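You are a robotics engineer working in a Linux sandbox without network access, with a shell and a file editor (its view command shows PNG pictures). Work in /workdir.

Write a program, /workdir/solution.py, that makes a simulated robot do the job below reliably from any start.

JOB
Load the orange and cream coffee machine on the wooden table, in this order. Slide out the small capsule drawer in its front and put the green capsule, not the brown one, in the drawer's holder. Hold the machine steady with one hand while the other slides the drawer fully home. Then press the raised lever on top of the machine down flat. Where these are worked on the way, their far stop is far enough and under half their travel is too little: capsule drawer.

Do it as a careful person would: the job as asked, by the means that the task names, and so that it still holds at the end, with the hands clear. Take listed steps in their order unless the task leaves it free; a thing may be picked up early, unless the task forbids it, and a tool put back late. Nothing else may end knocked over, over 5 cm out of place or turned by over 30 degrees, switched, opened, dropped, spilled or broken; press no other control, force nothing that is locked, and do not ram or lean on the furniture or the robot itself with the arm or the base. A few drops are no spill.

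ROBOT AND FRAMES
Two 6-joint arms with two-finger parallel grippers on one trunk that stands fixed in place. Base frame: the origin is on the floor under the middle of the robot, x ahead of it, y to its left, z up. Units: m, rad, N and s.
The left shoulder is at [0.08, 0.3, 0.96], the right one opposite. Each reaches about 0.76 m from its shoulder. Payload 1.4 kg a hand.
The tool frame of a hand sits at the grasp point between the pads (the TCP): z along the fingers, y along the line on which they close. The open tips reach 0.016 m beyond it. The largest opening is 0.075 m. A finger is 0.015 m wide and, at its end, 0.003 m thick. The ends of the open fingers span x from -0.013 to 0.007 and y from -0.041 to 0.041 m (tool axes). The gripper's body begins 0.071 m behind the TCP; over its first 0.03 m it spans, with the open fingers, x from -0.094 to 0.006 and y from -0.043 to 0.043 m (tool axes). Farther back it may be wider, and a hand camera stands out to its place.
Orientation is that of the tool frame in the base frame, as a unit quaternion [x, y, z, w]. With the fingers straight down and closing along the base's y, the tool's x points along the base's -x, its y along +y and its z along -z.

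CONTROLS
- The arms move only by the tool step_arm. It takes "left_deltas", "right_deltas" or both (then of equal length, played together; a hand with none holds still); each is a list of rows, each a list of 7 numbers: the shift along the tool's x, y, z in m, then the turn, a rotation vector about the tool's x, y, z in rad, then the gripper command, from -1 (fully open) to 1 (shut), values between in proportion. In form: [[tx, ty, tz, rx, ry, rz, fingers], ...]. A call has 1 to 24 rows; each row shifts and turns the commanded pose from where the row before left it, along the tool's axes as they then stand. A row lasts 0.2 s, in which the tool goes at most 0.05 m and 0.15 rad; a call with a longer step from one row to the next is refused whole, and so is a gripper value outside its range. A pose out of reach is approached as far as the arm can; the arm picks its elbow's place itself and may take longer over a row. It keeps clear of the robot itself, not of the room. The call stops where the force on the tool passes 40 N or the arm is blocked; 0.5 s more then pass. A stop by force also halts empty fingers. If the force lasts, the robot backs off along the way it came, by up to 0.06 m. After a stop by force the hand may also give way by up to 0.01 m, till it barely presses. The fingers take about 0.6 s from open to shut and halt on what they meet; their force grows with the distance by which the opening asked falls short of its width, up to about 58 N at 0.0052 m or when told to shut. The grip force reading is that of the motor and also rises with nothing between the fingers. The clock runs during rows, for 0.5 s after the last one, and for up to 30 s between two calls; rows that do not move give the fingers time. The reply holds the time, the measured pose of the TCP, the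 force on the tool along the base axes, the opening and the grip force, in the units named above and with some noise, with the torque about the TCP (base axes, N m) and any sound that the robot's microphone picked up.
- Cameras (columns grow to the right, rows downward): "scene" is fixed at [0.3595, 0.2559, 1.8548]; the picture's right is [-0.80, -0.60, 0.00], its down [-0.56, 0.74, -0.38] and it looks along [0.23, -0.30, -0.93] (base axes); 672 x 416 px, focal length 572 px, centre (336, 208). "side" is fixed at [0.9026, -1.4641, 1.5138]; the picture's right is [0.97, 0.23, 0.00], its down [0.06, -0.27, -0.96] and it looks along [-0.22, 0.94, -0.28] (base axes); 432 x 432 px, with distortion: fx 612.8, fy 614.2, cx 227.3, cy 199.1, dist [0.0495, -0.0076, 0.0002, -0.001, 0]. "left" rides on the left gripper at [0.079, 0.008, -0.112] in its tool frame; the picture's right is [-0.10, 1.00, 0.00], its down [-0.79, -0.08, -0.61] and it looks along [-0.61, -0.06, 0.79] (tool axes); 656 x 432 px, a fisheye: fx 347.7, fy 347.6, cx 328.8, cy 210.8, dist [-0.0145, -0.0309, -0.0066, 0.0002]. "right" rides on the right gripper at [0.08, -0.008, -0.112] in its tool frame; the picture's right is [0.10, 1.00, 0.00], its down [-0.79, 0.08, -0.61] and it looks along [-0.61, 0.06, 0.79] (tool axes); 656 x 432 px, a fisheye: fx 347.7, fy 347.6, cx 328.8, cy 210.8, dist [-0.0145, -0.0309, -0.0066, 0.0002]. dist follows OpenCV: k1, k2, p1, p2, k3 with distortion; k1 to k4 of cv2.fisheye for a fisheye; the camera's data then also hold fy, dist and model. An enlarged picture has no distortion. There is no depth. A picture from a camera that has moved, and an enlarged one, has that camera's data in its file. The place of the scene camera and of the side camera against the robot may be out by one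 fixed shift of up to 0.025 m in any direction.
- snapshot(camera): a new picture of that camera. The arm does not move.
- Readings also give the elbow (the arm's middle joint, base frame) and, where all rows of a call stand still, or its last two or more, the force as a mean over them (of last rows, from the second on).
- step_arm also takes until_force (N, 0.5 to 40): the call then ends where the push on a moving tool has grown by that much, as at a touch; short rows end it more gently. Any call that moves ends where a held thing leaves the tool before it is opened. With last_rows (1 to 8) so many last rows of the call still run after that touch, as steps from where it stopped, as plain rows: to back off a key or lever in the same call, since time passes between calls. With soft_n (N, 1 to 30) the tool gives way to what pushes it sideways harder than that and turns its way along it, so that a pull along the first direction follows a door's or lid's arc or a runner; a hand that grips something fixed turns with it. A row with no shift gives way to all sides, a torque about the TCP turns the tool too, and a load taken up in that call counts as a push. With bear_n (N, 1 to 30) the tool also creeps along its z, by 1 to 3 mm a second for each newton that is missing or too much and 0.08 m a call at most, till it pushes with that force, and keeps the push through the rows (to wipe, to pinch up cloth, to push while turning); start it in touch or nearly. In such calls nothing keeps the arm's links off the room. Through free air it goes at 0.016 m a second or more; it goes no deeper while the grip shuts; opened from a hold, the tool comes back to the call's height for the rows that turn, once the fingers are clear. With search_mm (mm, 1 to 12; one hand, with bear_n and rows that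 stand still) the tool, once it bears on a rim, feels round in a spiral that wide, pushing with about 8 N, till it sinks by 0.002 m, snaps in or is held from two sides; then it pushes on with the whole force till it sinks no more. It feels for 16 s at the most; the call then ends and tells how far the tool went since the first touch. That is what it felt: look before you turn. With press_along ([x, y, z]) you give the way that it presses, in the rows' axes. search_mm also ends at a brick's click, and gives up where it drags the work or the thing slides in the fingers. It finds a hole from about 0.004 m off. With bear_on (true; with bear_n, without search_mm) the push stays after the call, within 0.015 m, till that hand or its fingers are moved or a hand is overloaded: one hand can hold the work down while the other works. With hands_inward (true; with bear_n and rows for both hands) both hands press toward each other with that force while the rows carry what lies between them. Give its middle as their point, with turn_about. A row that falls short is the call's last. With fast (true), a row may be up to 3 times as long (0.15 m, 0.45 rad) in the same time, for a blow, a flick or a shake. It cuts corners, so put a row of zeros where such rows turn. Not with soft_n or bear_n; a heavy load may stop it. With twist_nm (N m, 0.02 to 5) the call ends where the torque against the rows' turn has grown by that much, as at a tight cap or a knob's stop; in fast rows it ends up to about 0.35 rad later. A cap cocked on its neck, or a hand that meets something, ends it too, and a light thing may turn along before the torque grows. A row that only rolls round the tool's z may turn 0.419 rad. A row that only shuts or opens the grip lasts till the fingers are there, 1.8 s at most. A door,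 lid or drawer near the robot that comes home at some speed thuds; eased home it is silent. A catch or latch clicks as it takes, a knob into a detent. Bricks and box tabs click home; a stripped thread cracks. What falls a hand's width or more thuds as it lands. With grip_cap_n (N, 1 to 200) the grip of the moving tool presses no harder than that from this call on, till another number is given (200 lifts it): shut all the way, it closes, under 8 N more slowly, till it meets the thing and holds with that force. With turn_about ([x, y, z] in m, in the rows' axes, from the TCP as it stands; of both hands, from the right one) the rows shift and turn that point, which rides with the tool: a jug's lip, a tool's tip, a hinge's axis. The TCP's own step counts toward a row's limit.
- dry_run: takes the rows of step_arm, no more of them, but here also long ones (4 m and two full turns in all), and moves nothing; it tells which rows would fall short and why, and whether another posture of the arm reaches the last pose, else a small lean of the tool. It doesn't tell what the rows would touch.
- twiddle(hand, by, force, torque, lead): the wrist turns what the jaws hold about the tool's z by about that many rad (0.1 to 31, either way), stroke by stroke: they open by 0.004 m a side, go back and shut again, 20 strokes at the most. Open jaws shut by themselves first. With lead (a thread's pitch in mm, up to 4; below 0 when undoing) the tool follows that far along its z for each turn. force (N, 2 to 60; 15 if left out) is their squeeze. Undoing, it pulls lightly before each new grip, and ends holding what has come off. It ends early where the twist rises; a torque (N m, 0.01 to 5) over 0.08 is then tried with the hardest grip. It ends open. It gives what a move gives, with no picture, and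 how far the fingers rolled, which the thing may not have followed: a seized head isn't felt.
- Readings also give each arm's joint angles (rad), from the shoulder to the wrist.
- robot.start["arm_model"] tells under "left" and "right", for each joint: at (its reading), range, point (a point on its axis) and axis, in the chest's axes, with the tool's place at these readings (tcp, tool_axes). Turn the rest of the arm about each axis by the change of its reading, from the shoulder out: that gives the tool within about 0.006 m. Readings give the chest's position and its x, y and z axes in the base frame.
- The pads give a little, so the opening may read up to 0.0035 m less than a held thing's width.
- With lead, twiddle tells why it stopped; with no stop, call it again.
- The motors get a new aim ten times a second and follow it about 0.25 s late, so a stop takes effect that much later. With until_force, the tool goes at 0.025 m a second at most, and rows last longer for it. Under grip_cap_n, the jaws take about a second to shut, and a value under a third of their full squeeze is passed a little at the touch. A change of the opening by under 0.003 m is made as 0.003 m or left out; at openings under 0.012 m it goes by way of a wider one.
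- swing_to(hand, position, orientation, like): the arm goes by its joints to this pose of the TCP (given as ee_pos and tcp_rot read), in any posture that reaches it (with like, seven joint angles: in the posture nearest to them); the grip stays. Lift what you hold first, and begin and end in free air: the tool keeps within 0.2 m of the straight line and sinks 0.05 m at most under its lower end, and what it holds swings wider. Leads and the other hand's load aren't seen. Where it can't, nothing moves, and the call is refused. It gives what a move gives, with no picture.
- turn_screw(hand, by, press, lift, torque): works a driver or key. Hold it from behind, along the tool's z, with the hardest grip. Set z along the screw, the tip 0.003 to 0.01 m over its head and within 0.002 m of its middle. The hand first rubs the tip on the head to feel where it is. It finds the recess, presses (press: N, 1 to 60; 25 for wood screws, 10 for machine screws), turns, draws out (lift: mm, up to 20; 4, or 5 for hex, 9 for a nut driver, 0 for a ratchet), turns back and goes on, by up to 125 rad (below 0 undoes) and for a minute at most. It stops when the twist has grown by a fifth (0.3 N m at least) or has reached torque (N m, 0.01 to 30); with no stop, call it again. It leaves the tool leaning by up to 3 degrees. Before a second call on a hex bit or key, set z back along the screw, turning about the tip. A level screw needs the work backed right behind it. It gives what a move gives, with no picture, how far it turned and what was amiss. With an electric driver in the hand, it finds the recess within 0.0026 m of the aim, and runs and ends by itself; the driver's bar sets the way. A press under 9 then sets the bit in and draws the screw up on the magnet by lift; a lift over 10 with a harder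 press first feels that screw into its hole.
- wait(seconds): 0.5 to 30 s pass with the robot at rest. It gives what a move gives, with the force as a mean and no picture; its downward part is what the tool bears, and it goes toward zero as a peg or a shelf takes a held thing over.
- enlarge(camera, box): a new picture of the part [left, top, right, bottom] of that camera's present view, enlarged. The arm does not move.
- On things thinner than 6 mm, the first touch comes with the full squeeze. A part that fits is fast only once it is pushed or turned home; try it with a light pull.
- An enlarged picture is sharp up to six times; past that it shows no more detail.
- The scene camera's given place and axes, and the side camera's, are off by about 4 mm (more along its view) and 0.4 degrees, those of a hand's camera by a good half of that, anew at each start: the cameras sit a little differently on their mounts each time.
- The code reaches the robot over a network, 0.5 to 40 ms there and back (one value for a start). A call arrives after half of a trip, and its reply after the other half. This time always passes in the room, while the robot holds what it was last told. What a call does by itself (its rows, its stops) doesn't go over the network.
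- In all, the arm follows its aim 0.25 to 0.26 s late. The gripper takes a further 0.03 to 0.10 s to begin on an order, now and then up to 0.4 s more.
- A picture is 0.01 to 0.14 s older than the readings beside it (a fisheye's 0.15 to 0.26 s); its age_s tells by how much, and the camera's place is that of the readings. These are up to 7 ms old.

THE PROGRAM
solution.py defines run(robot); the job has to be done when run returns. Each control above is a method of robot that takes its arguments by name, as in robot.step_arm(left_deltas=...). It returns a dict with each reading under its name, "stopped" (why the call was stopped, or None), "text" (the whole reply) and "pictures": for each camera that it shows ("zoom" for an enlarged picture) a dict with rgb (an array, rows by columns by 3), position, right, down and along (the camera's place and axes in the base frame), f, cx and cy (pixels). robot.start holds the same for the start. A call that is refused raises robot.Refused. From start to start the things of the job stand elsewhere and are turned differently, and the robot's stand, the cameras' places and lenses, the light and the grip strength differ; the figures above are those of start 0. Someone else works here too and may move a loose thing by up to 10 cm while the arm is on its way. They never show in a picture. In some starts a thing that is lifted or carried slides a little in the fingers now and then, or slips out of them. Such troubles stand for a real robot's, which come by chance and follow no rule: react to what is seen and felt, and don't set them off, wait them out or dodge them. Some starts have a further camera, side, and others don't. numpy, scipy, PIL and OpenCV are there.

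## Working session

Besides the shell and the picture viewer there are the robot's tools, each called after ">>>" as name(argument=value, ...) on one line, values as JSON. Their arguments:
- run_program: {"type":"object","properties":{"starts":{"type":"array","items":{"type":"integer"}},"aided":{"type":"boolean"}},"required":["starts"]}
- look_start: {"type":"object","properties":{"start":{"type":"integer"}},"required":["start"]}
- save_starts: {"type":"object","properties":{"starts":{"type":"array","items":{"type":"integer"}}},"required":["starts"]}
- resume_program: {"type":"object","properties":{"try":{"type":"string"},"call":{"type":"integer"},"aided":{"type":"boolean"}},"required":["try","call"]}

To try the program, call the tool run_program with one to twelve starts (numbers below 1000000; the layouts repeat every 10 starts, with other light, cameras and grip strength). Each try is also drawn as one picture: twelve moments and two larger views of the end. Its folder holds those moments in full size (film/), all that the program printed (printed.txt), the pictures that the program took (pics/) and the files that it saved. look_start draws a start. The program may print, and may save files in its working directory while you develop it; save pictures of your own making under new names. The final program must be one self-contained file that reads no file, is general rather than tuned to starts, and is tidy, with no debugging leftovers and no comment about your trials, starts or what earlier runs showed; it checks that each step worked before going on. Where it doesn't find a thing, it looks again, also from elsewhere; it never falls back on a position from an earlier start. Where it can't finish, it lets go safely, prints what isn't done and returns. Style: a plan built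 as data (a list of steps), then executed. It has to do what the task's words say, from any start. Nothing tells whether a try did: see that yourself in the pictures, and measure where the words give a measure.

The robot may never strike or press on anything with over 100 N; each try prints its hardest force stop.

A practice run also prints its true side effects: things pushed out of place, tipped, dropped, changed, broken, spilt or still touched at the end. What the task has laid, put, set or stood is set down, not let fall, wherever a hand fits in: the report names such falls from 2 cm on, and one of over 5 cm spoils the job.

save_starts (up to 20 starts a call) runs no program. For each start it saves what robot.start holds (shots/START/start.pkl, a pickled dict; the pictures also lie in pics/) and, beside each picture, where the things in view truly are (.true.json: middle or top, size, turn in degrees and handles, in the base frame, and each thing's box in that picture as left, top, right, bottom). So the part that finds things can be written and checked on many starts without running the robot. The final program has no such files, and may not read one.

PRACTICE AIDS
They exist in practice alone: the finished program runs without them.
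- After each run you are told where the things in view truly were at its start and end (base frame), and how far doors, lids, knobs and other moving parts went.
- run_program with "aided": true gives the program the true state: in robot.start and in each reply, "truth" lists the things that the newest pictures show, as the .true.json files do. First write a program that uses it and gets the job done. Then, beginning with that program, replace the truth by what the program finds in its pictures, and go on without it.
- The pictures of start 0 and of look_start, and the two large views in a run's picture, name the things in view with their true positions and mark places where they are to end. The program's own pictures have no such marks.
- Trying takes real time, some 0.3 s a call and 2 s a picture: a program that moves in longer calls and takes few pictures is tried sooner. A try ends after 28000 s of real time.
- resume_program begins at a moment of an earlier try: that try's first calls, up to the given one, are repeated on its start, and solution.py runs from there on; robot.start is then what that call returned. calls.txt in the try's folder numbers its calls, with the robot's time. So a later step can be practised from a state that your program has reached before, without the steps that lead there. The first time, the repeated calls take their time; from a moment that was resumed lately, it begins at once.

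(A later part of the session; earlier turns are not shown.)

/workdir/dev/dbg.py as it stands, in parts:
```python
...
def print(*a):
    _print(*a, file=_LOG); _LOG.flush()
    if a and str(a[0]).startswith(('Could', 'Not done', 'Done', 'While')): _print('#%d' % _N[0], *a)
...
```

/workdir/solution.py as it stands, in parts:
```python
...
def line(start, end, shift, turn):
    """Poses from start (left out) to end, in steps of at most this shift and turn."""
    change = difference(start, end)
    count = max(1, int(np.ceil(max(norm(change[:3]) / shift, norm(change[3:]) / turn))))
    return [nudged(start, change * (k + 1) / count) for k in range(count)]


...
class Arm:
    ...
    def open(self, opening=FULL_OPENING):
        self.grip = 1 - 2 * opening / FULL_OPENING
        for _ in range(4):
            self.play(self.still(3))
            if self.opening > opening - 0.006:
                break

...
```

View /workdir/view/a.png

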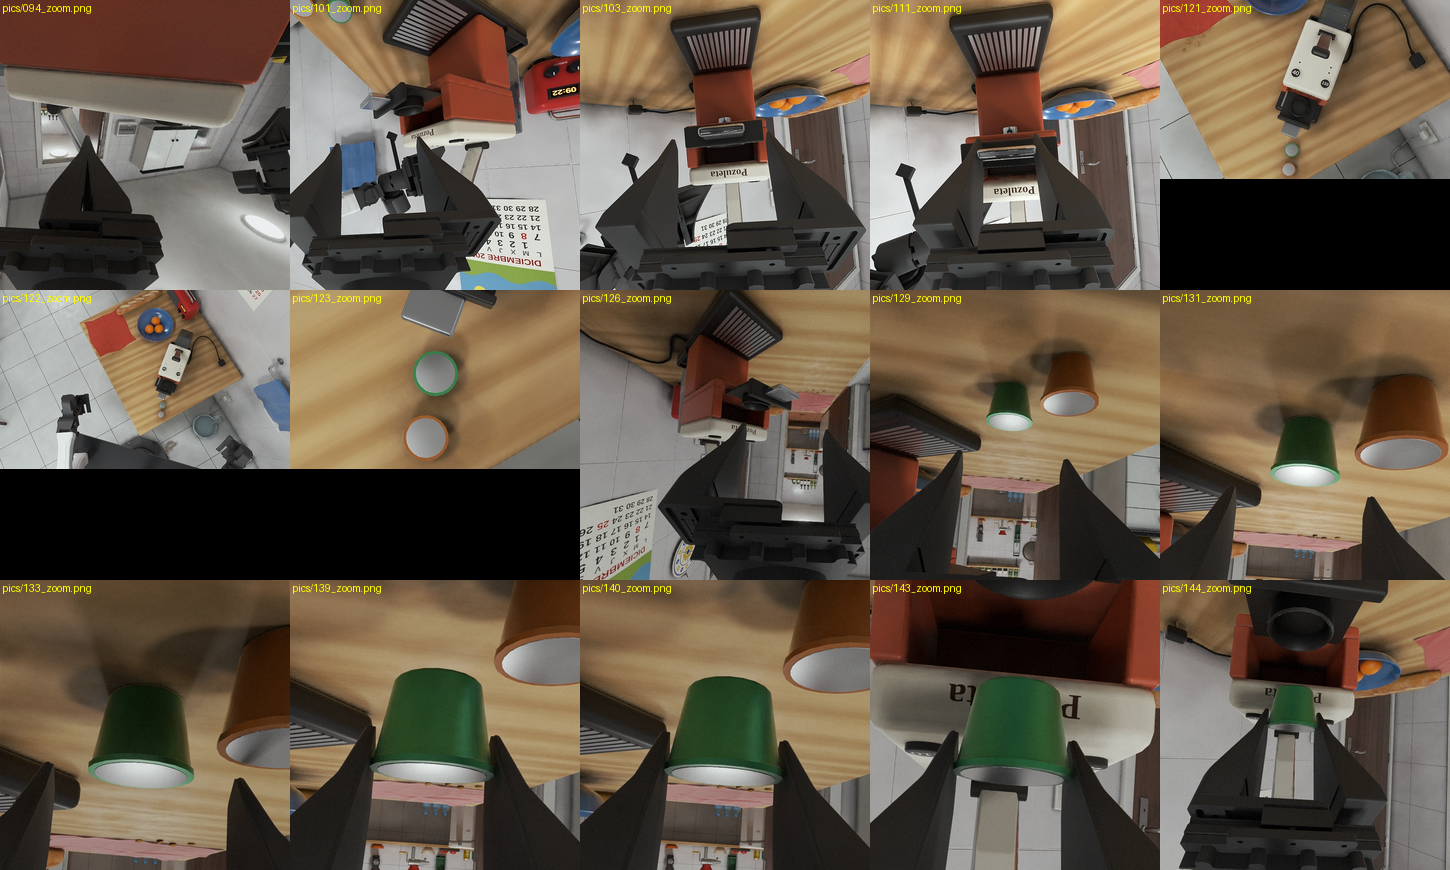

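```bash
cd /workdir && python3 - <<'E'
from PIL import Image, ImageDraw
fs=['03_63s','04_81s','05_114s','07_173s']
m=Image.new('RGB',(4*400,400))
for k,f in enumerate(fs):
    im=Image.open(f'runs/041_start833/film/{f}.png').convert('RGB'); W,H=im.size
    c=im.crop((int(W*.46)+25,int(H*.42)+10,int(W*.46)+115,int(H*.42)+100)).resize((400,400),Image.LANCZOS)
    d=ImageDraw.Draw(c); d.text((2,2),f,fill=(255,255,0))
    for y in (200,250,300): d.line((0,y,400,y),fill=(0,255,255))
    m.paste(c,(k*400,0))
m.save('view/b.png'); print(W,H)
E
grep -n "^OUT\|^TRAVEL\|^ROOM\|OUT =\|TRAVEL =\|ROOM =\|OUT,\|TRAVEL,\|ROOM," solution.py | head; sed -n 160,190p solution.py; sed -n 840,1106p solution.py; ls dev src
```

```text
640 400
123:TRAVEL = 0.072
124:OUT = TRAVEL - 0.009                     # from here on the holder is clear of the machine
835:ROOM = 0.02   # clearance that counts as ample
958:        tab, chosen = apply(self.world.frame(), TAB + (TRAVEL, 0, 0)), []
1101:SLIDES = (SLIDE, np.linspace(0, TRAVEL, 19))
1506:            require(self.planner.clearance(arm, arm.joints, arm.opening) > ROOM, f"the {arm.side} hand is not clear")
FULL_OPENING = 0.075
TRUNK = box(0, "dark", (-0.15, 0.17), (-0.42, 0.42), (-0.20, -0.07))   # about the chest


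def finger_hulls(opening):
    """Convex pieces of the fingers and their rail, in the tool's frame."""
    tip = block((0.006, -0.010), (0.0, 0.004), (0.016,))
    middle = np.array([(0.006, 0.0, -0.035), (0.006, 0.026, -0.035), (-0.040, 0.0, -0.035)])
    root = np.array([(0.006, 0.0, -0.072), (0.006, 0.040, -0.060), (0.006, 0.040, -0.072),
                     (-0.094, 0.0, -0.066), (-0.094, 0.020, -0.066)])
    fingers = [(np.vstack(piece) + (0, opening / 2, 0)) * (1, sign, 1)
               for piece in ((tip, middle), (middle, root)) for sign in (-1, 1)]
    return fingers + [block((-0.094, 0.008), (-0.048, 0.048), (-0.100, -0.068))]


WRIST_HULLS = [block((-0.085, -0.005), (-0.035, 0.035), (-0.17, -0.10)),
               block((-0.095, 0.000), (-0.040, 0.040), (-0.27, -0.17)),
               block((0.065, 0.100), (-0.020, 0.020), (-0.135, -0.105)),
               block((0.000, 0.070), (-0.008, 0.008), (-0.128, -0.112))]


def skin(hulls):
    """Points spread over convex pieces, for clearance tests."""
    points = list(hulls)
    for hull in hulls:
        first, second = [hull[index] for index in np.triu_indices(len(hull), 1)]
        points += [first + share * (second - first) for share in (0.25, 0.5, 0.75)]
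    return np.vstack(points)


def distance_to(part, points):
class Planner:
    """Tests poses for reach and clearance, and moves the arms between them."""

    def __init__(self, world):
        self.world = world

    def clearance(self, arm, joints, opening, parts=MACHINE):
        world = self.world
        hulls = arm.hulls(joints, opening)
        points = skin(hulls)
        local = [apply(inv(frame), points) for frame in machine_frames(world.value)]
        gaps = [distance_to(part, local[part.group]) for part in parts]
        gaps += [2 * (points[:, 2].min() - world.value[2]), distance_to(TRUNK, apply(inv(world.chest), points))]
        other = cKDTree(skin(arm.other.hulls(arm.other.joints, arm.other.opening)))
        gaps += [world.gap_to_clutter(points), other.query(points, distance_upper_bound=0.1)[0].min() - 0.02]
        return min(gaps)

    def reach(self, arm, poses):
        """The least leeway of the arm's joints at these poses."""
        postures = [arm.solve(goal, arm.rest) for goal in poses]
        return min(UNREACHABLE if joints is None else arm.leeway(joints) for joints in postures)

    def ratings(self, arm, poses, opening, parts=MACHINE, room=ROOM):
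        """For each pose 1 where room and reach are ample, and below 0 where it can't be taken."""
        ratings, joints = np.full(len(poses), UNREACHABLE), arm.rest
        for k, goal in enumerate(poses):
            joints = arm.solve(goal, joints)
            if joints is None:
                break
            ratings[k] = min(1.0, (arm.leeway(joints) - 0.05) / 0.2, self.clearance(arm, joints, opening, parts) / room)
        return ratings

    def rate(self, arm, poses, opening=FULL_OPENING, parts=MACHINE, room=ROOM):
        return self.ratings(arm, poses, opening, parts, room).min()

    def route(self, arm, start, goal):
        """The stops of the first route that keeps clear of everything known, else of the clearest; or None."""
        high = self.world.value[2] + 0.30
        back, ahead = backed(start, 0.08), backed(goal, 0.08)
        up, over = [raised(end, max(0.03, high - end[2, 3])) for end in (start, goal)]
        routes = [[], [ahead], [back], [back, ahead], [up, over], [arm.home], [back, arm.home], [back, arm.home, ahead]]
        for change in DETOURS:
            via = nudged(start, difference(start, goal) / 2 + change)
            routes += [[via], [back, via, ahead]]
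        best, best_stops = -0.8, None
        for route in routes:
            stops = [start, *route, goal]
            way = [start] + [step for a, b in zip(stops, stops[1:]) for step in line(a, b, 0.02, 0.12)]
            ratings, growth = self.ratings(arm, way, arm.opening), 0.3 * np.arange(len(way))
            wanted = np.minimum(1.0, np.minimum(ratings[0] + growth, ratings[-1] + growth[::-1]))
            margin = (ratings - wanted).min() if ratings[-1] > UNREACHABLE else UNREACHABLE
            if margin > best:
                best, best_stops = margin, stops[1:]
            if best > -0.25:
                break
        return best_stops

    def way_to(self, arm, goal):
        """The stops on the way to a pose, if need be by the arm's home; or None."""
        if direct := self.route(arm, arm.tool, goal):
            return direct
        there = self.route(arm, arm.tool, arm.home)
        onward = there and self.route(arm, arm.home, goal)
        return onward and there + onward

    def travel(self, arm, goal):
        stops = self.way_to(arm, goal)
        require(stops, f"the {arm.side} arm finds no clear way")
        arm.move(*stops)

    def lifting(self, arm, tool):
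        """Two poses that lead away from this one: up by as much as there is room for, then back along the fingers."""
        ways = [[raised(backed(tool, distance), height) for distance in (0, 0.015, 0.03, 0.05)]
                for height in (0.015, 0.008, 0.002)]
        above, *_, away = max(ways, key=lambda way: self.rate(arm, way, arm.opening))
        return above, away

    def go_home(self, arm):
        if norm(difference(arm.tool, arm.home)[:3]) > 0.04:
            self.travel(arm, arm.home)


PINCH = np.array([-0.003, 0.0, 0.005])   # the middle of the pads, in the tool's frame
GRASP_OPENING = 0.058
GRASP_TILTS = rad([45, 35, 25, 12, 0, -12, -24, -35])
GRASP_TURNS = rad(sorted(range(-105, 106, 15), key=abs))
LYING = rad(78)                          # of a lying capsule's axis from upright
SEATING_SLANTS = rad([0, 5, 10])         # a flatter hand reaches farther
BUT_DRAWER = [part for part in MACHINE if part.group != DRAWER]

# The heading of a grasp counts from the axis of a lying capsule, else from the base's x.
Grasp = namedtuple("Grasp", "arm heading tilt")


def lies(capsule):
    return abs(capsule[2, 2]) < 0.7


def facing(capsule):
    return np.arctan2(capsule[1, 2], capsule[0, 2]) if lies(capsule) else 0.0


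def lean_of(in_hand):
    """The tilt of the hand at which the held capsule is upright."""
    return np.arctan2(-in_hand[0, 2], -in_hand[2, 2])


class Handling:
    """Plans how the capsule gets to the holder: directly, or by way of a place on the table."""

    def __init__(self, world, planner, arms, free_places):
        self.world, self.planner, self.arms = world, planner, arms
        self.places = self.handy(free_places)
        self.seatable, self.takeable = {}, {}
        self.tried = []

    def handy(self, places):
        """Some of these places, spread out, that are near a shoulder and away from the drawer."""
        tab, chosen = apply(self.world.frame(), TAB + (TRAVEL, 0, 0)), []

        def effort(place):
            reach = min(abs(norm((place - arm.pivots[1])[:2]) - 0.33) for arm in self.arms)
            return reach + max(0.0, 0.2 - norm((place - tab)[:2]))

        for place in sorted(places, key=effort):
            if all(norm(place - other) > 0.06 for other in chosen):
                chosen.append(place)
        return chosen[:8]

    def seat(self):
        """The capsule's pose in the holder of the open drawer."""
        return self.world.frame() @ pose(HOLDER + (max(self.world.value[SLIDE], OUT), 0, HALF_HEIGHT))

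    def in_drawer(self, capsule):
        return norm(capsule[:3, 3] - self.seat()[:3, 3]) < 0.06

    def under_drawer(self, capsule):
        x, y, z = apply(inv(self.seat()), capsule[:3, 3])
        return -0.02 < x < 0.09 and abs(y) < 0.07 and z < -0.1

    def pinch(self, capsule, grasp):
        """The tool pose of a grasp: at the rim if the capsule is upright, else near its middle."""
        axis = capsule[:3, 2]
        if axis[2] > 0.7:
            offset = 0.0125 * axis
        else:
            offset = 0.006 * abs(np.cos(grasp.heading)) * axis + 0.004 * UP if lies(capsule) else 0.008 * UP
            offset = offset + 0.006 * self.in_drawer(capsule) * UP
        return hand_pose(capsule[:3, 3] + offset, facing(capsule) + grasp.heading, grasp.tilt) @ pose(-PINCH)

    def held(self, capsule, grasp):
        """The capsule's pose in the tool's frame, once the fingers have turned it square to themselves."""
        if lies(capsule):
            grasp = grasp._replace(heading=np.round(grasp.heading / rad(90)) * rad(90))
        return inv(self.pinch(capsule, grasp)) @ capsule

    def grasps(self, capsule):
        """All grasps with their demerits, those that strain the wrist least first."""
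        options = []
        for arm in self.arms:
            bearing = arm.bearing(capsule[:3, 3])
            headings = [(bearing + turn, 0.0) for turn in GRASP_TURNS]
            if lies(capsule):
                headings = [(rad(square + askew), abs(askew) / 60) for square in (0, 90, 180, 270)
                            for askew in (0, -20, 20)]
            for (heading, demerit), tilt in itertools.product(headings, GRASP_TILTS):
                turn = abs(wrapped(facing(capsule) + heading - bearing))
                demerit += 0.15 * turn + 0.3 * max(0, abs(bearing) - 0.6) + 0.1 * self.arms.index(arm)
                demerit += 0.2 * sum(old.arm is arm and abs(wrapped(heading - old.heading)) < 0.4 for old in self.tried)
                if turn < rad(125):
                    options.append((demerit, Grasp(arm, heading, tilt)))
        return sorted(options, key=lambda option: option[0])

    def rate(self, capsule, grasp):
        """The rating of a grasp and the way to it; below 0 if something would hide the capsule from the hand."""
        tool = self.pinch(capsule, grasp)
        sight = np.linspace(capsule[:3, 3], (backed(tool, 0.05) @ grasp.arm.mount)[:3, 3], 20)
        if any(norm(sight - place, axis=1).min() < 0.035 for place in self.world.clutter):
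            return -1.0
        parts = BUT_DRAWER if self.in_drawer(capsule) else MACHINE
        return self.planner.rate(grasp.arm, [backed(tool, way) for way in (0, 0.04, 0.08)], GRASP_OPENING, parts)

    def seating(self, arm, in_hand, slants=SEATING_SLANTS):
        """(rating, tool pose) of the best way to stand the held capsule in the holder, at one of these slants."""
        lean, level = lean_of(in_hand), inv(in_hand)
        if abs(in_hand[1, 2]) > 0.5 or not rad(20) < lean < rad(98):
            return UNREACHABLE, None
        level = pose(turn=(np.pi / 2 - np.arctan2(level[1, 1], level[0, 1])) * UP) @ level
        level = pose(turn=(0, max(0.0, lean - rad(80)), 0)) @ level
        options = []
        for slant, swing in itertools.product(slants, rad(np.arange(-50, 51, 10))):
            tool = pose(self.seat()[:3, 3], (self.world.heading + swing) * UP) @ pose(turn=(0, -slant, 0)) @ level
            rating = self.planner.rate(arm, [tool, raised(tool, 0.06)], GRASP_OPENING, BUT_DRAWER)
            options.append((rating - 0.2 * abs(swing) - 2 * slant, tool))
        return first_choice(options)

    def direct_grasps(self, capsule, least):
        """(merit, grasp) of the grasps, rated at least so well, with which the capsule can be seated."""
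        for demerit, grasp in self.grasps(capsule):
            in_hand = self.held(capsule, grasp)
            key = (grasp.arm, round(lean_of(in_hand), 1), abs(in_hand[1, 2]) > 0.5)
            if key not in self.seatable:
                self.seatable[key] = self.seating(grasp.arm, in_hand, slants=[0.0])[0]
            if self.seatable[key] > 0.3 and (rating := self.rate(capsule, grasp)) > least:
                yield rating + self.seatable[key] - demerit - 0.5 * abs(key[1] - rad(45)), grasp

    def can_be_taken(self, index, angle, heading):
        """Whether a capsule at one of the places, its axis at this angle toward heading, has a direct grasp."""
        key = (index, angle, round(wrapped(heading) / rad(15)) if angle else 0)
        if key not in self.takeable:
            capsule = pose(self.places[index] + 0.016 * UP, key[2] * rad(15) * UP) @ pose(turn=(0, angle, 0))
            self.takeable[key] = any(merit > 0.9 for merit, _ in self.direct_grasps(capsule, 0.5))
        return self.takeable[key]

    def setting_down(self, arm, in_hand):
        """(demerit, tool pose) that leaves the held capsule on the table, fit for a direct grasp; or None."""
        options = []
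        for tilt, angle in itertools.product(GRASP_TILTS, (0.0, LYING)):
            axis = (hand_pose((0, 0, 0), 0.0, tilt) @ in_hand)[:3, 2]
            slant = abs(np.arctan2(norm(axis[:2]), axis[2]) - angle)
            if slant < rad(26):
                options.append((0.5 * angle + slant, tilt, angle))
        for (demerit, tilt, angle), turn, (index, place) in itertools.product(
                sorted(options)[:4], GRASP_TURNS, enumerate(self.places)):
            tool = hand_pose((0, 0, 0), arm.bearing(place) + turn, tilt)
            corners = apply(tool @ in_hand, np.vstack([part.corners for part in CAPSULE]))
            tool[:3, 3] = place + 0.002 * UP - (*corners.mean(0)[:2], corners[:, 2].min())
            if (self.can_be_taken(index, angle, facing(tool @ in_hand))
                    and self.planner.rate(arm, [tool, backed(tool, 0.06)], GRASP_OPENING) > 0.4):
                return demerit, tool
        return None

    def indirect_grasps(self, capsule, least):
        """(merit, grasp) of the grasps with which the capsule can be righted or moved to a better place."""
        kinds = set()
        for demerit, grasp in self.grasps(capsule):
            in_hand = self.held(capsule, grasp)
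            kind = (grasp.arm, *np.round(in_hand[:3, 2], 1))
            if kind not in kinds and (rating := self.rate(capsule, grasp)) > least:
                kinds.add(kind)
                if setting := self.setting_down(grasp.arm, in_hand):
                    yield rating - demerit - setting[0], grasp

    def choose(self, capsule):
        """The best grasp: a direct one if there is any, and a cramped one only if there is no other; or None."""
        if self.world.gap_to_clutter(capsule[None, :3, 3]) == 0:
            self.world.beside_bulk = None   # the capsule shows on top of what seemed bulky, so that is flat
        for least, kind in itertools.product((0.4, 0.0), (self.direct_grasps, self.indirect_grasps)):
            if options := list(kind(capsule, least)):
                return first_choice(options)[1]
        return None


# ---------------------------------------------------------------- the steps

KNOB_SPOT = np.array([0.166, 0.0, 0.003])   # in the lever's frame
TAB_TILT = rad(52)
KNOB_TILTS = rad([50, 90])                  # of the hand on the flat and on the raised lever
HOLD_TILTS, HOLD_SWINGS = rad([45, 55, 65, 72, 78]), rad([40, 55, 70, 85])
CAPSULE_GRIP, HANDLE_GRIP, KNOB_GRIP = 12, 35, 52
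HOLD_FORCE, MOST_LEVER_FORCE = 8.0, 30.0
SLIDES = (SLIDE, np.linspace(0, TRAVEL, 19))
ANGLES = (ANGLE, np.linspace(0, RAISED, 19))
LOW_ANGLES = (ANGLE, rad(np.linspace(0, 33, 23)))
SEARCH_PLACES = [(0.22, 0.0), (0.32, 0.15), (0.32, -0.15), (0.10, 0.17), (0.10, -0.17)]   # in the machine's frame


dev:
G.json
an.py
base.py
blind.py
bundle.py
dbg.py
drop.py
ed.py
exp.py
exp1.py
exp2.py
exp3.py
fit.py
inhand.pkl
kin.py
look.py
m.py
mk.sh
mont.py
off.py
ov.py
reach.py
replay.py
scan.pkl
set.py
sum.py
t1.py
t10.py
t11.py
t12.py
t13.py
t14.py
t15.py
t16.py
t17.py
t18.py
t19.py
t2.py
t20.py
t21.py
t3.py
t4.py
t5.py
t6.py
t7.py
t8.py
t9.py
under.py
under2.py

src:
a_shapes.py
b_vision.py
c_arm.py
d_world.py
e_planner.py
e_qhandling.py
f_job.py
g_plan.py
```

View /workdir/view/b.png

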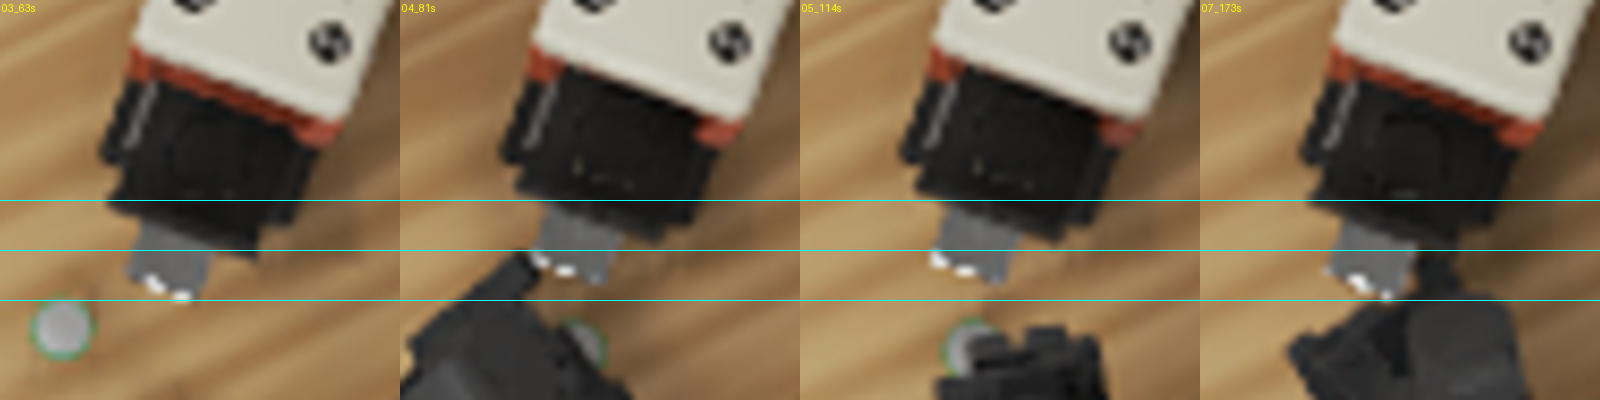

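```bash
cd /workdir && cat dev/mk.sh; echo ----; cat dev/dbg.py; echo ----; cat dev/replay.py; echo ----; for d in runs/041_*; do echo $d $(wc -l < $d/calls.txt) $(tail -1 $d/calls.txt) "|" $(cat $d/printed.txt | tr '\n' ' '); done; sed -n 98,158p solution.py; sed -n 190,208p solution.py
```

```text
cd /workdir; cat src/[a-z]_*.py $@ > solution.py; python3 -c "exec(open('/workdir/solution.py').read().replace(\"open('log.txt', 'w')\",'None'))"
----


# ======================= development instrumentation (not part of the final program)
import time as _time, pickle as _pickle, traceback as _tb
np.set_printoptions(precision=3, suppress=True, linewidth=200)
_LOG = open('log.txt', 'w'); _W = {}; _N = [0]; _SAVE = []
_print = print
def print(*a):
    _print(*a, file=_LOG); _LOG.flush()
    if a and str(a[0]).startswith(('Could', 'Not done', 'Done', 'While')): _print('#%d' % _N[0], *a)
def _truth(r):
    T = r.get('truth')
    if not T: return ''
    out = ''
    for t in T:
        n = t['name']
        if n == 'capsule drawer': out += ' s=%.4f' % t['now']
        if n == 'piercing lever': out += ' lev=%.1f' % t['now']
        if n == 'capsule coffee machine': out += ' M=%s/%s/%s' % (t['centre'][:2], t['yaw'], t['tilt'])
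        if n == 'coffee capsule': out += ' C=%s/%s' % (t['centre'], t['tilt'])
    return out
_call = World.call
def _c(self, name, **k):
    _W['w'] = self; _N[0] += 1
    r = _call(self, name, **k)
    if name == 'enlarge':
        _W['rgb'] = r['pictures']['zoom']; cv2.imwrite('p%03d.jpg' % _N[0], _W['rgb']['rgb'][..., ::-1])
        new = [x for x in _truth(r).replace(', ', ',').split() if x not in _W.get('seen', [])]; _W['seen'] = [x for x in _W.get('seen', []) if x[0] == 'C' or x[:2] not in [y[:2] for y in new]] + new
        print('  #%d pic %s' % (_N[0], k['camera']), *new)
    else:
        for s in SIDES:
            if s + '_deltas' in k:
                a = self.arms[s]; m = inv(self.frame()) @ a.tool
                snd = [l for l in r['text'].splitlines() if any(x in l.lower() for x in ('sound', 'click', 'thud', 'hear', 'short', 'bear'))]
                print('  #%d t%.1f %s n%d %s uvz %s F(uvz) %s w %.4f %s %s' % (_N[0], r['time_s'], s[0], len(k[s + '_deltas']), {a_: b for a_, b in k.items() if 'deltas' not in a_ and a_ != 'press_along'} or '', (m[:3, 3] * 1e3).round(1), (a.force @ self.frame()[:3, :3]).round(1), a.opening, (r['stopped'] or '')[:70], snd or ''), *(['err', ((a.solve(a.aim, a.reading) - a.reading) * 1e3).round().astype(int)] if a.grip > 0 and a.solve(a.aim, a.reading) is not None and np.abs(a.solve(a.aim, a.reading) - a.reading).max() > 0.04 else []))
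    return r
World.call = _c
_view = World.view
def _v(self, *a, **k):
    v = _view(self, *a, **k); v.pic = _W['rgb']; v.n = _N[0]; return v
World.view = _v
def _draw(view, parts, frames, name, groups=(0, 1, 2)):
    im = view.pic['rgb'].copy(); im[~view.free] = (im[~view.free] * 0.7 + [0, 0, 70]).astype(np.uint8)
    e = Drawing(view, parts, frames).outline(groups)
    for p in e.pixel: cv2.circle(im, tuple(int(x) for x in p * 16), 18, (255, 0, 255), -1, cv2.LINE_AA, 4)
    cv2.imwrite('v%03d_%s.jpg' % (view.n, name), im[..., ::-1])
_fm = World.fit_machine
def _f(self, view, value, spread, search, scan=None, guess=None):
    r = _fm(self, view, value, spread, search, scan, guess)
    if guess is not None and r.matches <= view.top: return r
    view.top = r.matches
    fr = [inv(view.eye(r.value)) @ f for f in machine_frames(r.value)]
    P = np.array([0.16, 0, 0.18]); d = apply(inv(fr[0]), apply(inv(view.eye(value)) @ machine_frames(value)[0], P)) - P
    print('     machine' + (' RE' if guess is not None else ' ') + 'fit n %d share %.2f s %.4f lev %.1f corr %s' % (r.matches, r.share, r.value[SLIDE], np.degrees(r.value[ANGLE]), (d * 1e3).round(1)))
    _draw(view, MACHINE, fr, 'm'); _SAVE.append(('m', view.n, view.pic, np.packbits(view.free), fr, r.value))
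    return r
World.fit_machine = _f
_fc = World.fit_capsule
def _g(self, view, guess, doubts, **k):
    f, o = _fc(self, view, guess, doubts, **k)
    if o > getattr(view, 'best', -1):
        view.second = getattr(view, 'best', -1); view.best = o; view.found = f
    else: view.second = max(view.second, o)
    _W['cv'] = view
    return f, o
World.fit_capsule = _g
def _report(self):
    v = _W.pop('cv', None)
    if v is not None:
        fr = [inv(v.eye(self.value)) @ f for f in machine_frames(self.value) + [v.found]]
        print('     capsule overlap %.2f (next %.2f) xyz %s uvz %s axis %s' % (v.best, v.second, v.found[:3, 3], (apply(inv(self.frame()), v.found[:3, 3]) * 1e3).round(1), v.found[:3, 2] @ self.frame()[:3, :3]))
        _draw(v, CAPSULE + MACHINE, fr, 'c', [3]); _SAVE.append(('c', v.n, v.pic, np.packbits(v.free), fr, None))
_orig = dict(vars(Job))
def _wrap(cls, name, after=None, loud=True):
    f = getattr(cls, name)
    def g(self, *a, **k):
        if loud: print('>', name, *[getattr(x, 'side', '') for x in a])
        try: r = f(self, *a, **k)
        except Trouble as e:
            if loud: print('!!', name, e)
            raise
        finally:
            if after: after(self)
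        return r
    setattr(cls, name, g)
_wrap(World, 'look_for_capsule', _report, False)
def _rh(self):
    _report(self.world)
    if self.in_hand is not None: print('     in hand', (self.in_hand[:3, 3] * 1e3).round(1), self.in_hand[:3, 2])
_wrap(Job, 'check_in_hand', _rh, False)
_wrap(Job, 'stands_in_holder', lambda j: _report(j.world), False)
for _n in list({st.act.__name__ for st in PLAN}) + 'survey overview grip_knob grip_tab slide leave_tab let_go set_down'.split():
    if hasattr(Job, _n): _wrap(Job, _n)
_names = {getattr(f, '__name__', ''): n for n, f in _orig.items()}
PLAN = [st._replace(act=getattr(Job, st.act.__name__), check=getattr(Job, st.check.__name__)) for st in PLAN]
_cg = Handling.choose
def _cg2(self, c):
    t = _time.process_time(); g = _cg(self, c)
    if g is None: print('     no grasp'); return g
    print('     grasp', g.arm.side, 'heading %.0f (%.0f) tilt %.0f lean %.0f cpu %.0f' % (np.degrees(g.heading), np.degrees(facing(c)), np.degrees(g.tilt), np.degrees(lean_of(self.held(c, g))), _time.process_time() - t), 'clutter', np.array(self.world.clutter).round(2).tolist()); return g
Handling.choose = _cg2
_settle = Arm.settle
def _s(self, goal, *a, **k):
    m = _settle(self, goal, *a, **k); print('     settled', (difference(self.tool, goal)[:3] @ self.world.frame()[:3, :3] * 1e3).round(1)); return m
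Arm.settle = _s
_run = run
def run(robot):
    t = _time.process_time()
    try: _run(robot)
    except Exception as e:
        print(_tb.format_exc()); _print('EXC', repr(e)[:200])
    w = _W['w']; print('belief', w.value, 'cpu %.0f' % (_time.process_time() - t))
    _pickle.dump(_SAVE, open('fits.pkl', 'wb'))
----
exec(open('/workdir/dev/off.py').read())
D='/workdir/runs/033_start533/pics/'
class R(Fake):
    def enlarge(s,camera,box): return {'pictures':{'zoom':s.q.pop(0)},'text':''}
def pic(n):
    p=json.load(open(D+'%03d_zoom.json'%n)); p['rgb']=np.array(Image.open(D+'%03d_zoom.png'%n).convert('RGB')); return p
r=R(533); j=Job(r); w=j.world
def put(side,n,op):
    a=w.arms[side]; p=pic(n); q=a.solve(camera_pose(p)@inv(a.mount),a.reading); a.reading=q; a.opening=op; r.q=[p]; return p
def home(side):
    a=w.arms[side]; a.reading=a.solve(a.home,a.rest); a.opening=.075
def show(n): print(n, w.value[:6], 'yaw %.1f'%np.degrees(w.value[3]), 'L', w.value[12:18], 'S', w.value[6:12])
r.q=[pic(1),pic(2)]; print(w.find_machine('scene')); show(2)
home('left');home('right'); r.q=[pic(6)]; w.look_at_machine('scene',SLIDES); show(6)
for side,n,op,s in [('right',8,.075,None),('right',13,0,None),('right',16,0,None),('left',22,.075,None),('left',25,.075,None),('left',37,.044,.016),('left',40,.044,.07)]:
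    put(side,n,op)
    if s: w.value[SLIDE]=s
    w.look_at_machine(side); show(n)
home('left');home('right'); r.q=[pic(51)]; w.look_at_machine('scene',SLIDES); show(51)
r.q=[pic(52)]; things,free=w.scan_table(); print(things)
w.clutter=[p for p in things if norm(p[:2]-(.447,.048))>.03]
j.worker,j.helper=w.arms['left'],w.arms['right']; j.handling=H=Handling(w,j.planner,[j.worker,j.helper],free); j.carrier=a=j.worker
put('left',56,.075); w.look_at_machine('left'); show(56)
cap=pose((.447,.048,.7645)); j.in_hand=H.held(cap,Grasp(a,rad(-33),rad(45)))
for n in (76,77,80,81,88,89):
    put('left',n,.0381)
    if n in (81,89): w.look_at_machine('left'); show(n)
    else: j.check_in_hand(); print(n,'in hand',j.in_hand[:3,3],j.in_hand[:3,2],np.degrees(lean_of(j.in_hand)))
    rate=j.planner.rate; log=[]
    j.planner.rate=lambda *x,**k:(log.append(rate(*x,**k)),log[-1])[1]
    H.seating(a,j.in_hand); print('   ',np.array(log)); j.planner.rate=rate
home('left'); r.q=[pic(103),pic(104)]; print(w.find_machine('scene')); show(104)
r.q=[pic(105)]; w.look_at_machine('scene',SLIDES); show(105)
for side,n,op in [('right',107,.075),('right',112,0),('right',114,0),('left',122,.075),('left',124,.075)]:
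    put(side,n,op); w.look_at_machine(side); show(n)
----
runs/041_start802 163 163 250.4 s step_arm | Done: the capsule is in, the drawer is home and the lever is flat.
runs/041_start810 149 149 239.3 s step_arm | Done: the capsule is in, the drawer is home and the lever is flat.
runs/041_start821 153 153 236.5 s step_arm | Done: the capsule is in, the drawer is home and the lever is flat.
runs/041_start833 214 214 339.8 s step_arm | Could not pick up the green capsule: there is no room to take the capsule. Done: the capsule is in, the drawer is home and the lever is flat.
runs/041_start844 152 152 240.6 s step_arm | Done: the capsule is in, the drawer is home and the lever is flat.
runs/041_start855 156 156 242.4 s step_arm | Done: the capsule is in, the drawer is home and the lever is flat.
runs/041_start866 151 151 241.9 s step_arm | Done: the capsule is in, the drawer is home and the lever is flat.
runs/041_start877 151 151 229.8 s step_arm | Done: the capsule is in, the drawer is home and the lever is flat.
runs/041_start888 150 150 236.1 s step_arm | Done: the capsule is in, the drawer is home and the lever is flat.
runs/041_start899 153 153 245.9 s step_arm | Done: the capsule is in, the drawer is home and the lever is flat.
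runs/041_start922 149 149 238.0 s step_arm | Done: the capsule is in, the drawer is home and the lever is flat.
runs/041_start937 151 151 234.8 s step_arm | Done: the capsule is in, the drawer is home and the lever is flat.

# ---------------------------------------------------------------- shapes

# A convex solid: the hull of its corners, grown by its rounding. Parts of one group move together.
Part = namedtuple("Part", "group paint low high corners rounding")


def block(xs, ys, zs):
    return np.array(list(itertools.product(xs, ys, zs)), float)


def box(group, paint, xs, ys, zs, rounding=0.0):
    low, high = np.sort([xs, ys, zs], axis=1).T
    return Part(group, paint, low, high, block(*zip(low + rounding, high - rounding)), rounding)


def drum(group, paint, centre, ends, radii, axis=2):
    angles = np.linspace(0, 2 * np.pi, 32, endpoint=False)
    circle = np.c_[np.cos(angles), np.sin(angles)]
    corners = np.vstack([np.insert(centre + radius * circle, axis, end, axis=1)
                         for end, radius in zip(ends, np.broadcast_to(radii, 2))])
    return Part(group, paint, corners.min(0), corners.max(0), corners, 0.0)


BODY, DRAWER, LEVER, LOOSE = range(4)
TRAVEL = 0.072
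OUT = TRAVEL - 0.009                     # from here on the holder is clear of the machine
RAISED = rad(54.5)
TOP = 0.2433
PIVOT = (-0.0274, 0.0, 0.252)
TAB = np.array([0.160, 0.0, 0.178])      # in the drawer's frame
HOLDER = np.array([0.091, 0.0, 0.174])   # the holder's floor, in the drawer's frame
BUTTONS = [(0.0925, -0.039), (0.0925, 0.039)]
KNOB = box(LEVER, "dark", (0.150, 0.1806), (-0.022, 0.022), (-0.005, 0.011), 0.006)
MACHINE = [
    box(BODY, "dark", (-0.152, 0.152), (-0.064, 0.064), (0.0, 0.0215), 0.006),
    box(BODY, "orange", (-0.050, 0.0306), (-0.0613, 0.0613), (0.022, 0.160), 0.006),
    box(BODY, "orange", (-0.050, 0.1278), (-0.0627, 0.0627), (0.1504, 0.167), 0.004),
    box(BODY, "orange", (-0.050, 0.1278), (-0.0627, -0.045), (0.167, 0.2135), 0.004),
    box(BODY, "orange", (-0.050, 0.1278), (0.045, 0.0627), (0.167, 0.2135), 0.004),
    box(BODY, "vague", (-0.045, 0.116), (-0.047, 0.047), (0.167, 0.2135)),
    box(BODY, "vague", (-0.155, -0.055), (-0.060, 0.060), (0.022, 0.235)),
    box(BODY, "vague", (0.070, 0.100), (-0.012, 0.012), (0.130, 0.150)),
    box(BODY, "cream", (-0.0452, 0.1276), (-0.062, 0.062), (0.2135, TOP), 0.008),
    *[drum(BODY, "dark", centre, (TOP, 0.247), 0.0107) for centre in BUTTONS],
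    box(DRAWER, "dark", (0.1296, 0.1376), (-0.044, 0.044), (0.1664, 0.190), 0.002),
    box(DRAWER, "steel", (0.1376, 0.171), (-0.0222, 0.0222), (0.1732, 0.183), 0.003),
    box(DRAWER, "dark", (0.045, 0.1296), (-0.0418, 0.0418), (0.167, 0.1713), 0.001),
    drum(DRAWER, "dark", HOLDER[:2], (0.1713, 0.187), 0.0265),
    drum(LEVER, "dark", (0.0, 0.0), (-0.0217, 0.0217), 0.0076, axis=1),
    box(LEVER, "vague", (0.0, 0.150), (-0.017, 0.017), (-0.005, 0.005), 0.002),
    KNOB,
]

HALF_HEIGHT = 0.0145
RIM = 0.0195
CAPSULE = [
    drum(LOOSE, "green", (0.0, 0.0), (-HALF_HEIGHT, 0.0115), (0.015, 0.018)),
    drum(LOOSE, "green", (0.0, 0.0), (0.0115, HALF_HEIGHT), RIM),
    drum(LOOSE, "foil", (0.0, 0.0), (HALF_HEIGHT, HALF_HEIGHT + 0.0002), 0.017),
]
def distance_to(part, points):
    """Signed distance from the nearest of these points to the part's bounding box."""
    outside = np.maximum(part.low - points, points - part.high)
    return (norm(np.maximum(outside, 0), axis=1) + np.minimum(outside.max(1), 0)).min()


# ---------------------------------------------------------------- fitting models to pictures

BRIGHT, RED, PALE, GREEN = range(4)
# The colour map in which an edge shows, and its sign, by (paint inside, paint outside).
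CONTRASTS = [("green", None, GREEN, 1), (None, "green", GREEN, -1),
             ("orange", None, RED, 1), (None, "orange", RED, -1),
             ("dark", None, BRIGHT, -1), (None, "dark", BRIGHT, 1),
             ("cream", "none", PALE, 1), ("foil", "none", PALE, 1), ("steel", "none", PALE, 1)]
REACHES = (16, 11, 8, 6, 4, 3, 3)   # how far edges are sought in each round of a fit, in pixels

Outline = namedtuple("Outline", "group point pixel normal channel sign")
Fit = namedtuple("Fit", "value spread matches share")
```

```bash
cd /workdir && sed -n 365,560p solution.py
```

```text
            change = np.linalg.solve(information, slopes.T @ (weight * way) + stiffness @ (prior - value))
        value += change
    matches = int(((np.abs(way - slopes @ change) < 1.0) & (trust > 0.05)).sum())
    return Fit(value, inv(information), matches, matches / max(1, view.free[view.index(edges.pixel)].sum()))


# ---------------------------------------------------------------- arms

JOINTS = [0, 1, 3, 4, 5, 6]
FRICTION_LAG = np.array([3.5, 11.0, 8.0, 7.0, 6.0, 6.0]) * 1e-3   # rad by which a joint trails its command
STIFFNESS = np.array([80.0, 80.0, 80.0, 10.0, 10.0, 10.0])        # N m per rad of a joint's command
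MOST_LEAD = 0.06   # how far beyond the tool its command may stay; with much more the arm counts as blocked


class Arm:
    """One arm: kinematics, readings and moves, in coordinates corrected by the world's belief."""

    def __init__(self, world, side):
        self.world, self.side = world, side
        model = world.robot.start["arm_model"][side]
        self.rest, self.limits = [np.array(model[key])[JOINTS] for key in ("at", "range")]
        self.pivots = apply(world.chest, np.array(model["point"])[JOINTS])
        axes = np.array(model["axis"])[JOINTS] @ world.chest[:3, :3].T
        self.axes = axes / norm(axes, axis=1)[:, None]
        self.rest_tool = world.chest @ pose_from_axes(model["tcp"], model["tool_axes"])
        self.read(world.robot.start)
        self.aim, self.lag, self.grip = self.tool_at(self.reading), np.zeros(6), -1.0
        self.outward = np.sign(self.pivots[0, 1])
        self.home = hand_pose(self.pivots[1] + (0.225, self.outward * 0.085, 0.04), self.outward * rad(20), rad(35))
        self.lookout = hand_pose(self.pivots[1] + (0.27, -self.outward * 0.04, 0.17), -self.outward * rad(40), rad(42))
        self.mount = inv(self.tool_at(self.reading)) @ camera_pose(world.robot.start["pictures"][side])

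    def read(self, reply):
        self.reading = np.array(reply[f"{self.side}_joint angles"])[JOINTS]
        self.opening = reply[f"{self.side}_width"]
        self.force = np.array(reply.get(f"{self.side}_mean force", reply[f"{self.side}_wrist_force"]))

    def links(self, joints):
        frames = [np.eye(4)]
        for pivot, axis, angle in zip(self.pivots, self.axes, joints - self.rest):
            turn = pose(turn=axis * angle)
            turn[:3, 3] = pivot - turn[:3, :3] @ pivot
            frames.append(frames[-1] @ turn)
        return np.array(frames)

    def tool_at(self, joints):
        return self.links(joints)[-1] @ self.rest_tool

    def pivots_at(self, links):
        return np.einsum("nij,nj->ni", links[:-1, :3, :3], self.pivots) + links[:-1, :3, 3]

    @property
    def other(self):
        return self.world.arms[SIDES[self.side == SIDES[0]]]

    @property
    def joints(self):
        return self.reading + self.world.value[ERRORS[self.side]]

    @property
    def tool(self):
        return self.tool_at(self.joints)

    def bearing(self, point):
        """The heading from the shoulder to a point."""
        return np.arctan2(*(point[:2] - self.pivots[0, :2])[::-1])

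    def slopes(self, links):
        """The tool's shift and turn per rad of each joint."""
        axes = np.einsum("nij,nj->ni", links[:-1, :3, :3], self.axes)
        return np.c_[np.cross(axes, (links[-1] @ self.rest_tool)[:3, 3] - self.pivots_at(links)), axes]

    def solve(self, goal, joints):
        """Joint angles near the given ones that put the tool at goal, or None."""
        weights = (1, 1, 1, 0.3, 0.3, 0.3)
        for _ in range(40):
            links = self.links(joints)
            error = difference(links[-1] @ self.rest_tool, goal) * weights
            if norm(error) < 1e-4:
                return joints
            slopes = self.slopes(links) * weights
            step = np.linalg.solve(slopes @ slopes.T + 1e-5 * np.eye(6), slopes @ error)
            joints = np.clip(joints + step * min(1.0, 0.4 / np.abs(step).max()), *self.limits.T)
        return None

    def leeway(self, joints):
        """How far the posture is from the joints' limits and from a stretched elbow, in rad."""
        upper, fore = np.diff(self.pivots_at(self.links(joints))[1:4], axis=0)
        bend = np.arccos(upper @ fore / norm(upper) / norm(fore))
        return min(bend - 0.2, *(joints - self.limits[:, 0]), *(self.limits[:, 1] - joints))

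    def hulls(self, joints, opening):
        """Convex pieces of the fingers, the wrist and the forearm, in the base frame."""
        links = self.links(joints)
        hand = [apply(links[-1] @ self.rest_tool, hull) for hull in finger_hulls(opening) + WRIST_HULLS]
        star = 0.05 * np.vstack([np.eye(3), -np.eye(3)])
        pivots = self.pivots_at(links)
        return hand + [np.vstack([pivots[k] + star, pivots[k + 1] + star]) for k in (2, 3)]

    def posture(self, goal, near):
        joints = self.solve(goal, near)
        require(joints is not None, f"the {self.side} arm does not reach where it has to go")
        return joints

    def rows(self, joints, shift):
        """Rows that command these true joint angles, and one in which the arm catches up."""
        rows = []
        for aim in line(self.aim, self.tool_at(self.reading + joints - self.joints), shift, min(0.13, 6 * shift)):
            step = inv(self.aim) @ aim
            rows.append([*step[:3, 3], *turn_of(step), self.grip])
            self.aim = aim
        return rows + self.still()

    def play(self, rows, **options):
        for first in range(0, len(rows), 24):
            part = np.array(rows[first:first + 24], float).tolist()
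            stopped = self.world.call("step_arm", **{f"{self.side}_deltas": part}, **options)["stopped"]
            if stopped:
                self.lag, self.aim = np.zeros(6), self.tool_at(self.reading)
                raise Trouble(f"the {self.side} arm {stopped}")

    def still(self, count=1):
        return [[0, 0, 0, 0, 0, 0, self.grip]] * count

    def move(self, *goals, shift=0.03, touching=False, allowance=1.0):
        """Go through these poses, allowing for the joints' lag. In free air, re-anchor the command after it."""
        rows, joints = [], self.joints
        for goal in goals:
            before, joints = joints, self.posture(goal, joints)
            lag = np.clip(self.lag + 3 * (joints - before), -FRICTION_LAG, FRICTION_LAG)
            rows += self.rows(joints + self.lag + allowance * (lag - self.lag), shift)
            self.lag = lag
        self.play(rows)
        if not touching:
            self.aim = self.tool_at(self.reading + self.lag)

    def press(self, place, force, lasting, shift):
        """Press at this pose with a force (N) for a moment, and stay there with at most `lasting` N."""
        joints = self.posture(place, self.joints)
        slopes = self.slopes(self.links(joints))[:, :3]
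        lead = slopes @ force / STIFFNESS
        share = min(1.0, lasting / norm(force), MOST_LEAD / norm(lead @ slopes))
        self.play(self.rows(joints + lead, shift) + self.still() + self.rows(joints + share * lead, shift))

    def settle(self, goal, tolerance=0.002, shift=0.015):
        """Go to a pose nearby and correct what the soft joints leave, more gently after an overshoot."""
        allowance, miss = 1.0, difference(self.tool, goal)[:3]
        for _ in range(5):
            self.move(goal, shift=shift, allowance=allowance)
            before, miss = miss, difference(self.tool, goal)[:3]
            require(norm(miss) < 0.016, f"the {self.side} hand is held up {norm(miss):.3f} m from its place")
            if norm(miss) < tolerance:
                break
            if miss @ before < 0:
                allowance *= 0.7

    def relax(self):
        """Take the strain out of the joints, so that the tool no longer pushes."""
        self.lag = np.zeros(6)
        self.move(self.tool, shift=0.015, touching=True)

    def open(self, opening=FULL_OPENING):
        self.grip = 1 - 2 * opening / FULL_OPENING
        for _ in range(4):
            self.play(self.still(3))
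            if self.opening > opening - 0.006:
                break

    def shut(self, force):
        self.grip = 1.0
        for _ in range(5):
            before = self.opening
            self.play(self.still(2), grip_cap_n=force)
            if abs(self.opening - before) < 0.001:
                break

# ---------------------------------------------------------------- what is known of the scene

# The belief: the machine's place and yaw, its drawer and lever, and the errors of the scene
# camera's pose and of each arm's joint readings.
PLACE, YAW, SLIDE, ANGLE = slice(0, 3), 3, 4, 5
ERRORS = {"scene": slice(6, 12), "left": slice(12, 18), "right": slice(18, 24)}
DOUBTS = np.r_[[0.03] * 3, 0.1, 0.001, 0.01, [0.012] * 3, [0.007] * 3, [0.045] * 12]
TABLE_HEIGHTS = (0.65, 0.70, 0.75, 0.80, 0.85)
CELL = 0.004
GREENISH = 0.2
FAINT = 0.16         # an expected edge with less contrast than this counts against a guess
BULK_HEIGHT = 0.07   # allowed for large things on the table
# How the capsule can rest (upright, on its lid, on its side), each with the doubts about its pose.
RESTING = ([(pose(turn=(flip, 0, 0)), (0.02, 0.02, 0.006, 0.03, 0.03, 0.001)) for flip in (0, np.pi)]
           + [(pose(turn=yaw * UP) @ pose(turn=(0, rad(80), 0)), (0.02, 0.02, 0.006, 0.03, 0.03, 0.4))
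              for yaw in rad(np.arange(0, 360, 45))])
GRID = np.stack(np.meshgrid(np.arange(0.15, 1.05, CELL), np.arange(-0.6, 0.6, CELL)), -1)


def machine_frames(value):
```

>>> save_starts(starts=[833])

```text
shots/833: start.pkl, pics/000_scene.true.json, pics/000_right.true.json, pics/000_left.true.json, pics/000_side.true.json
```

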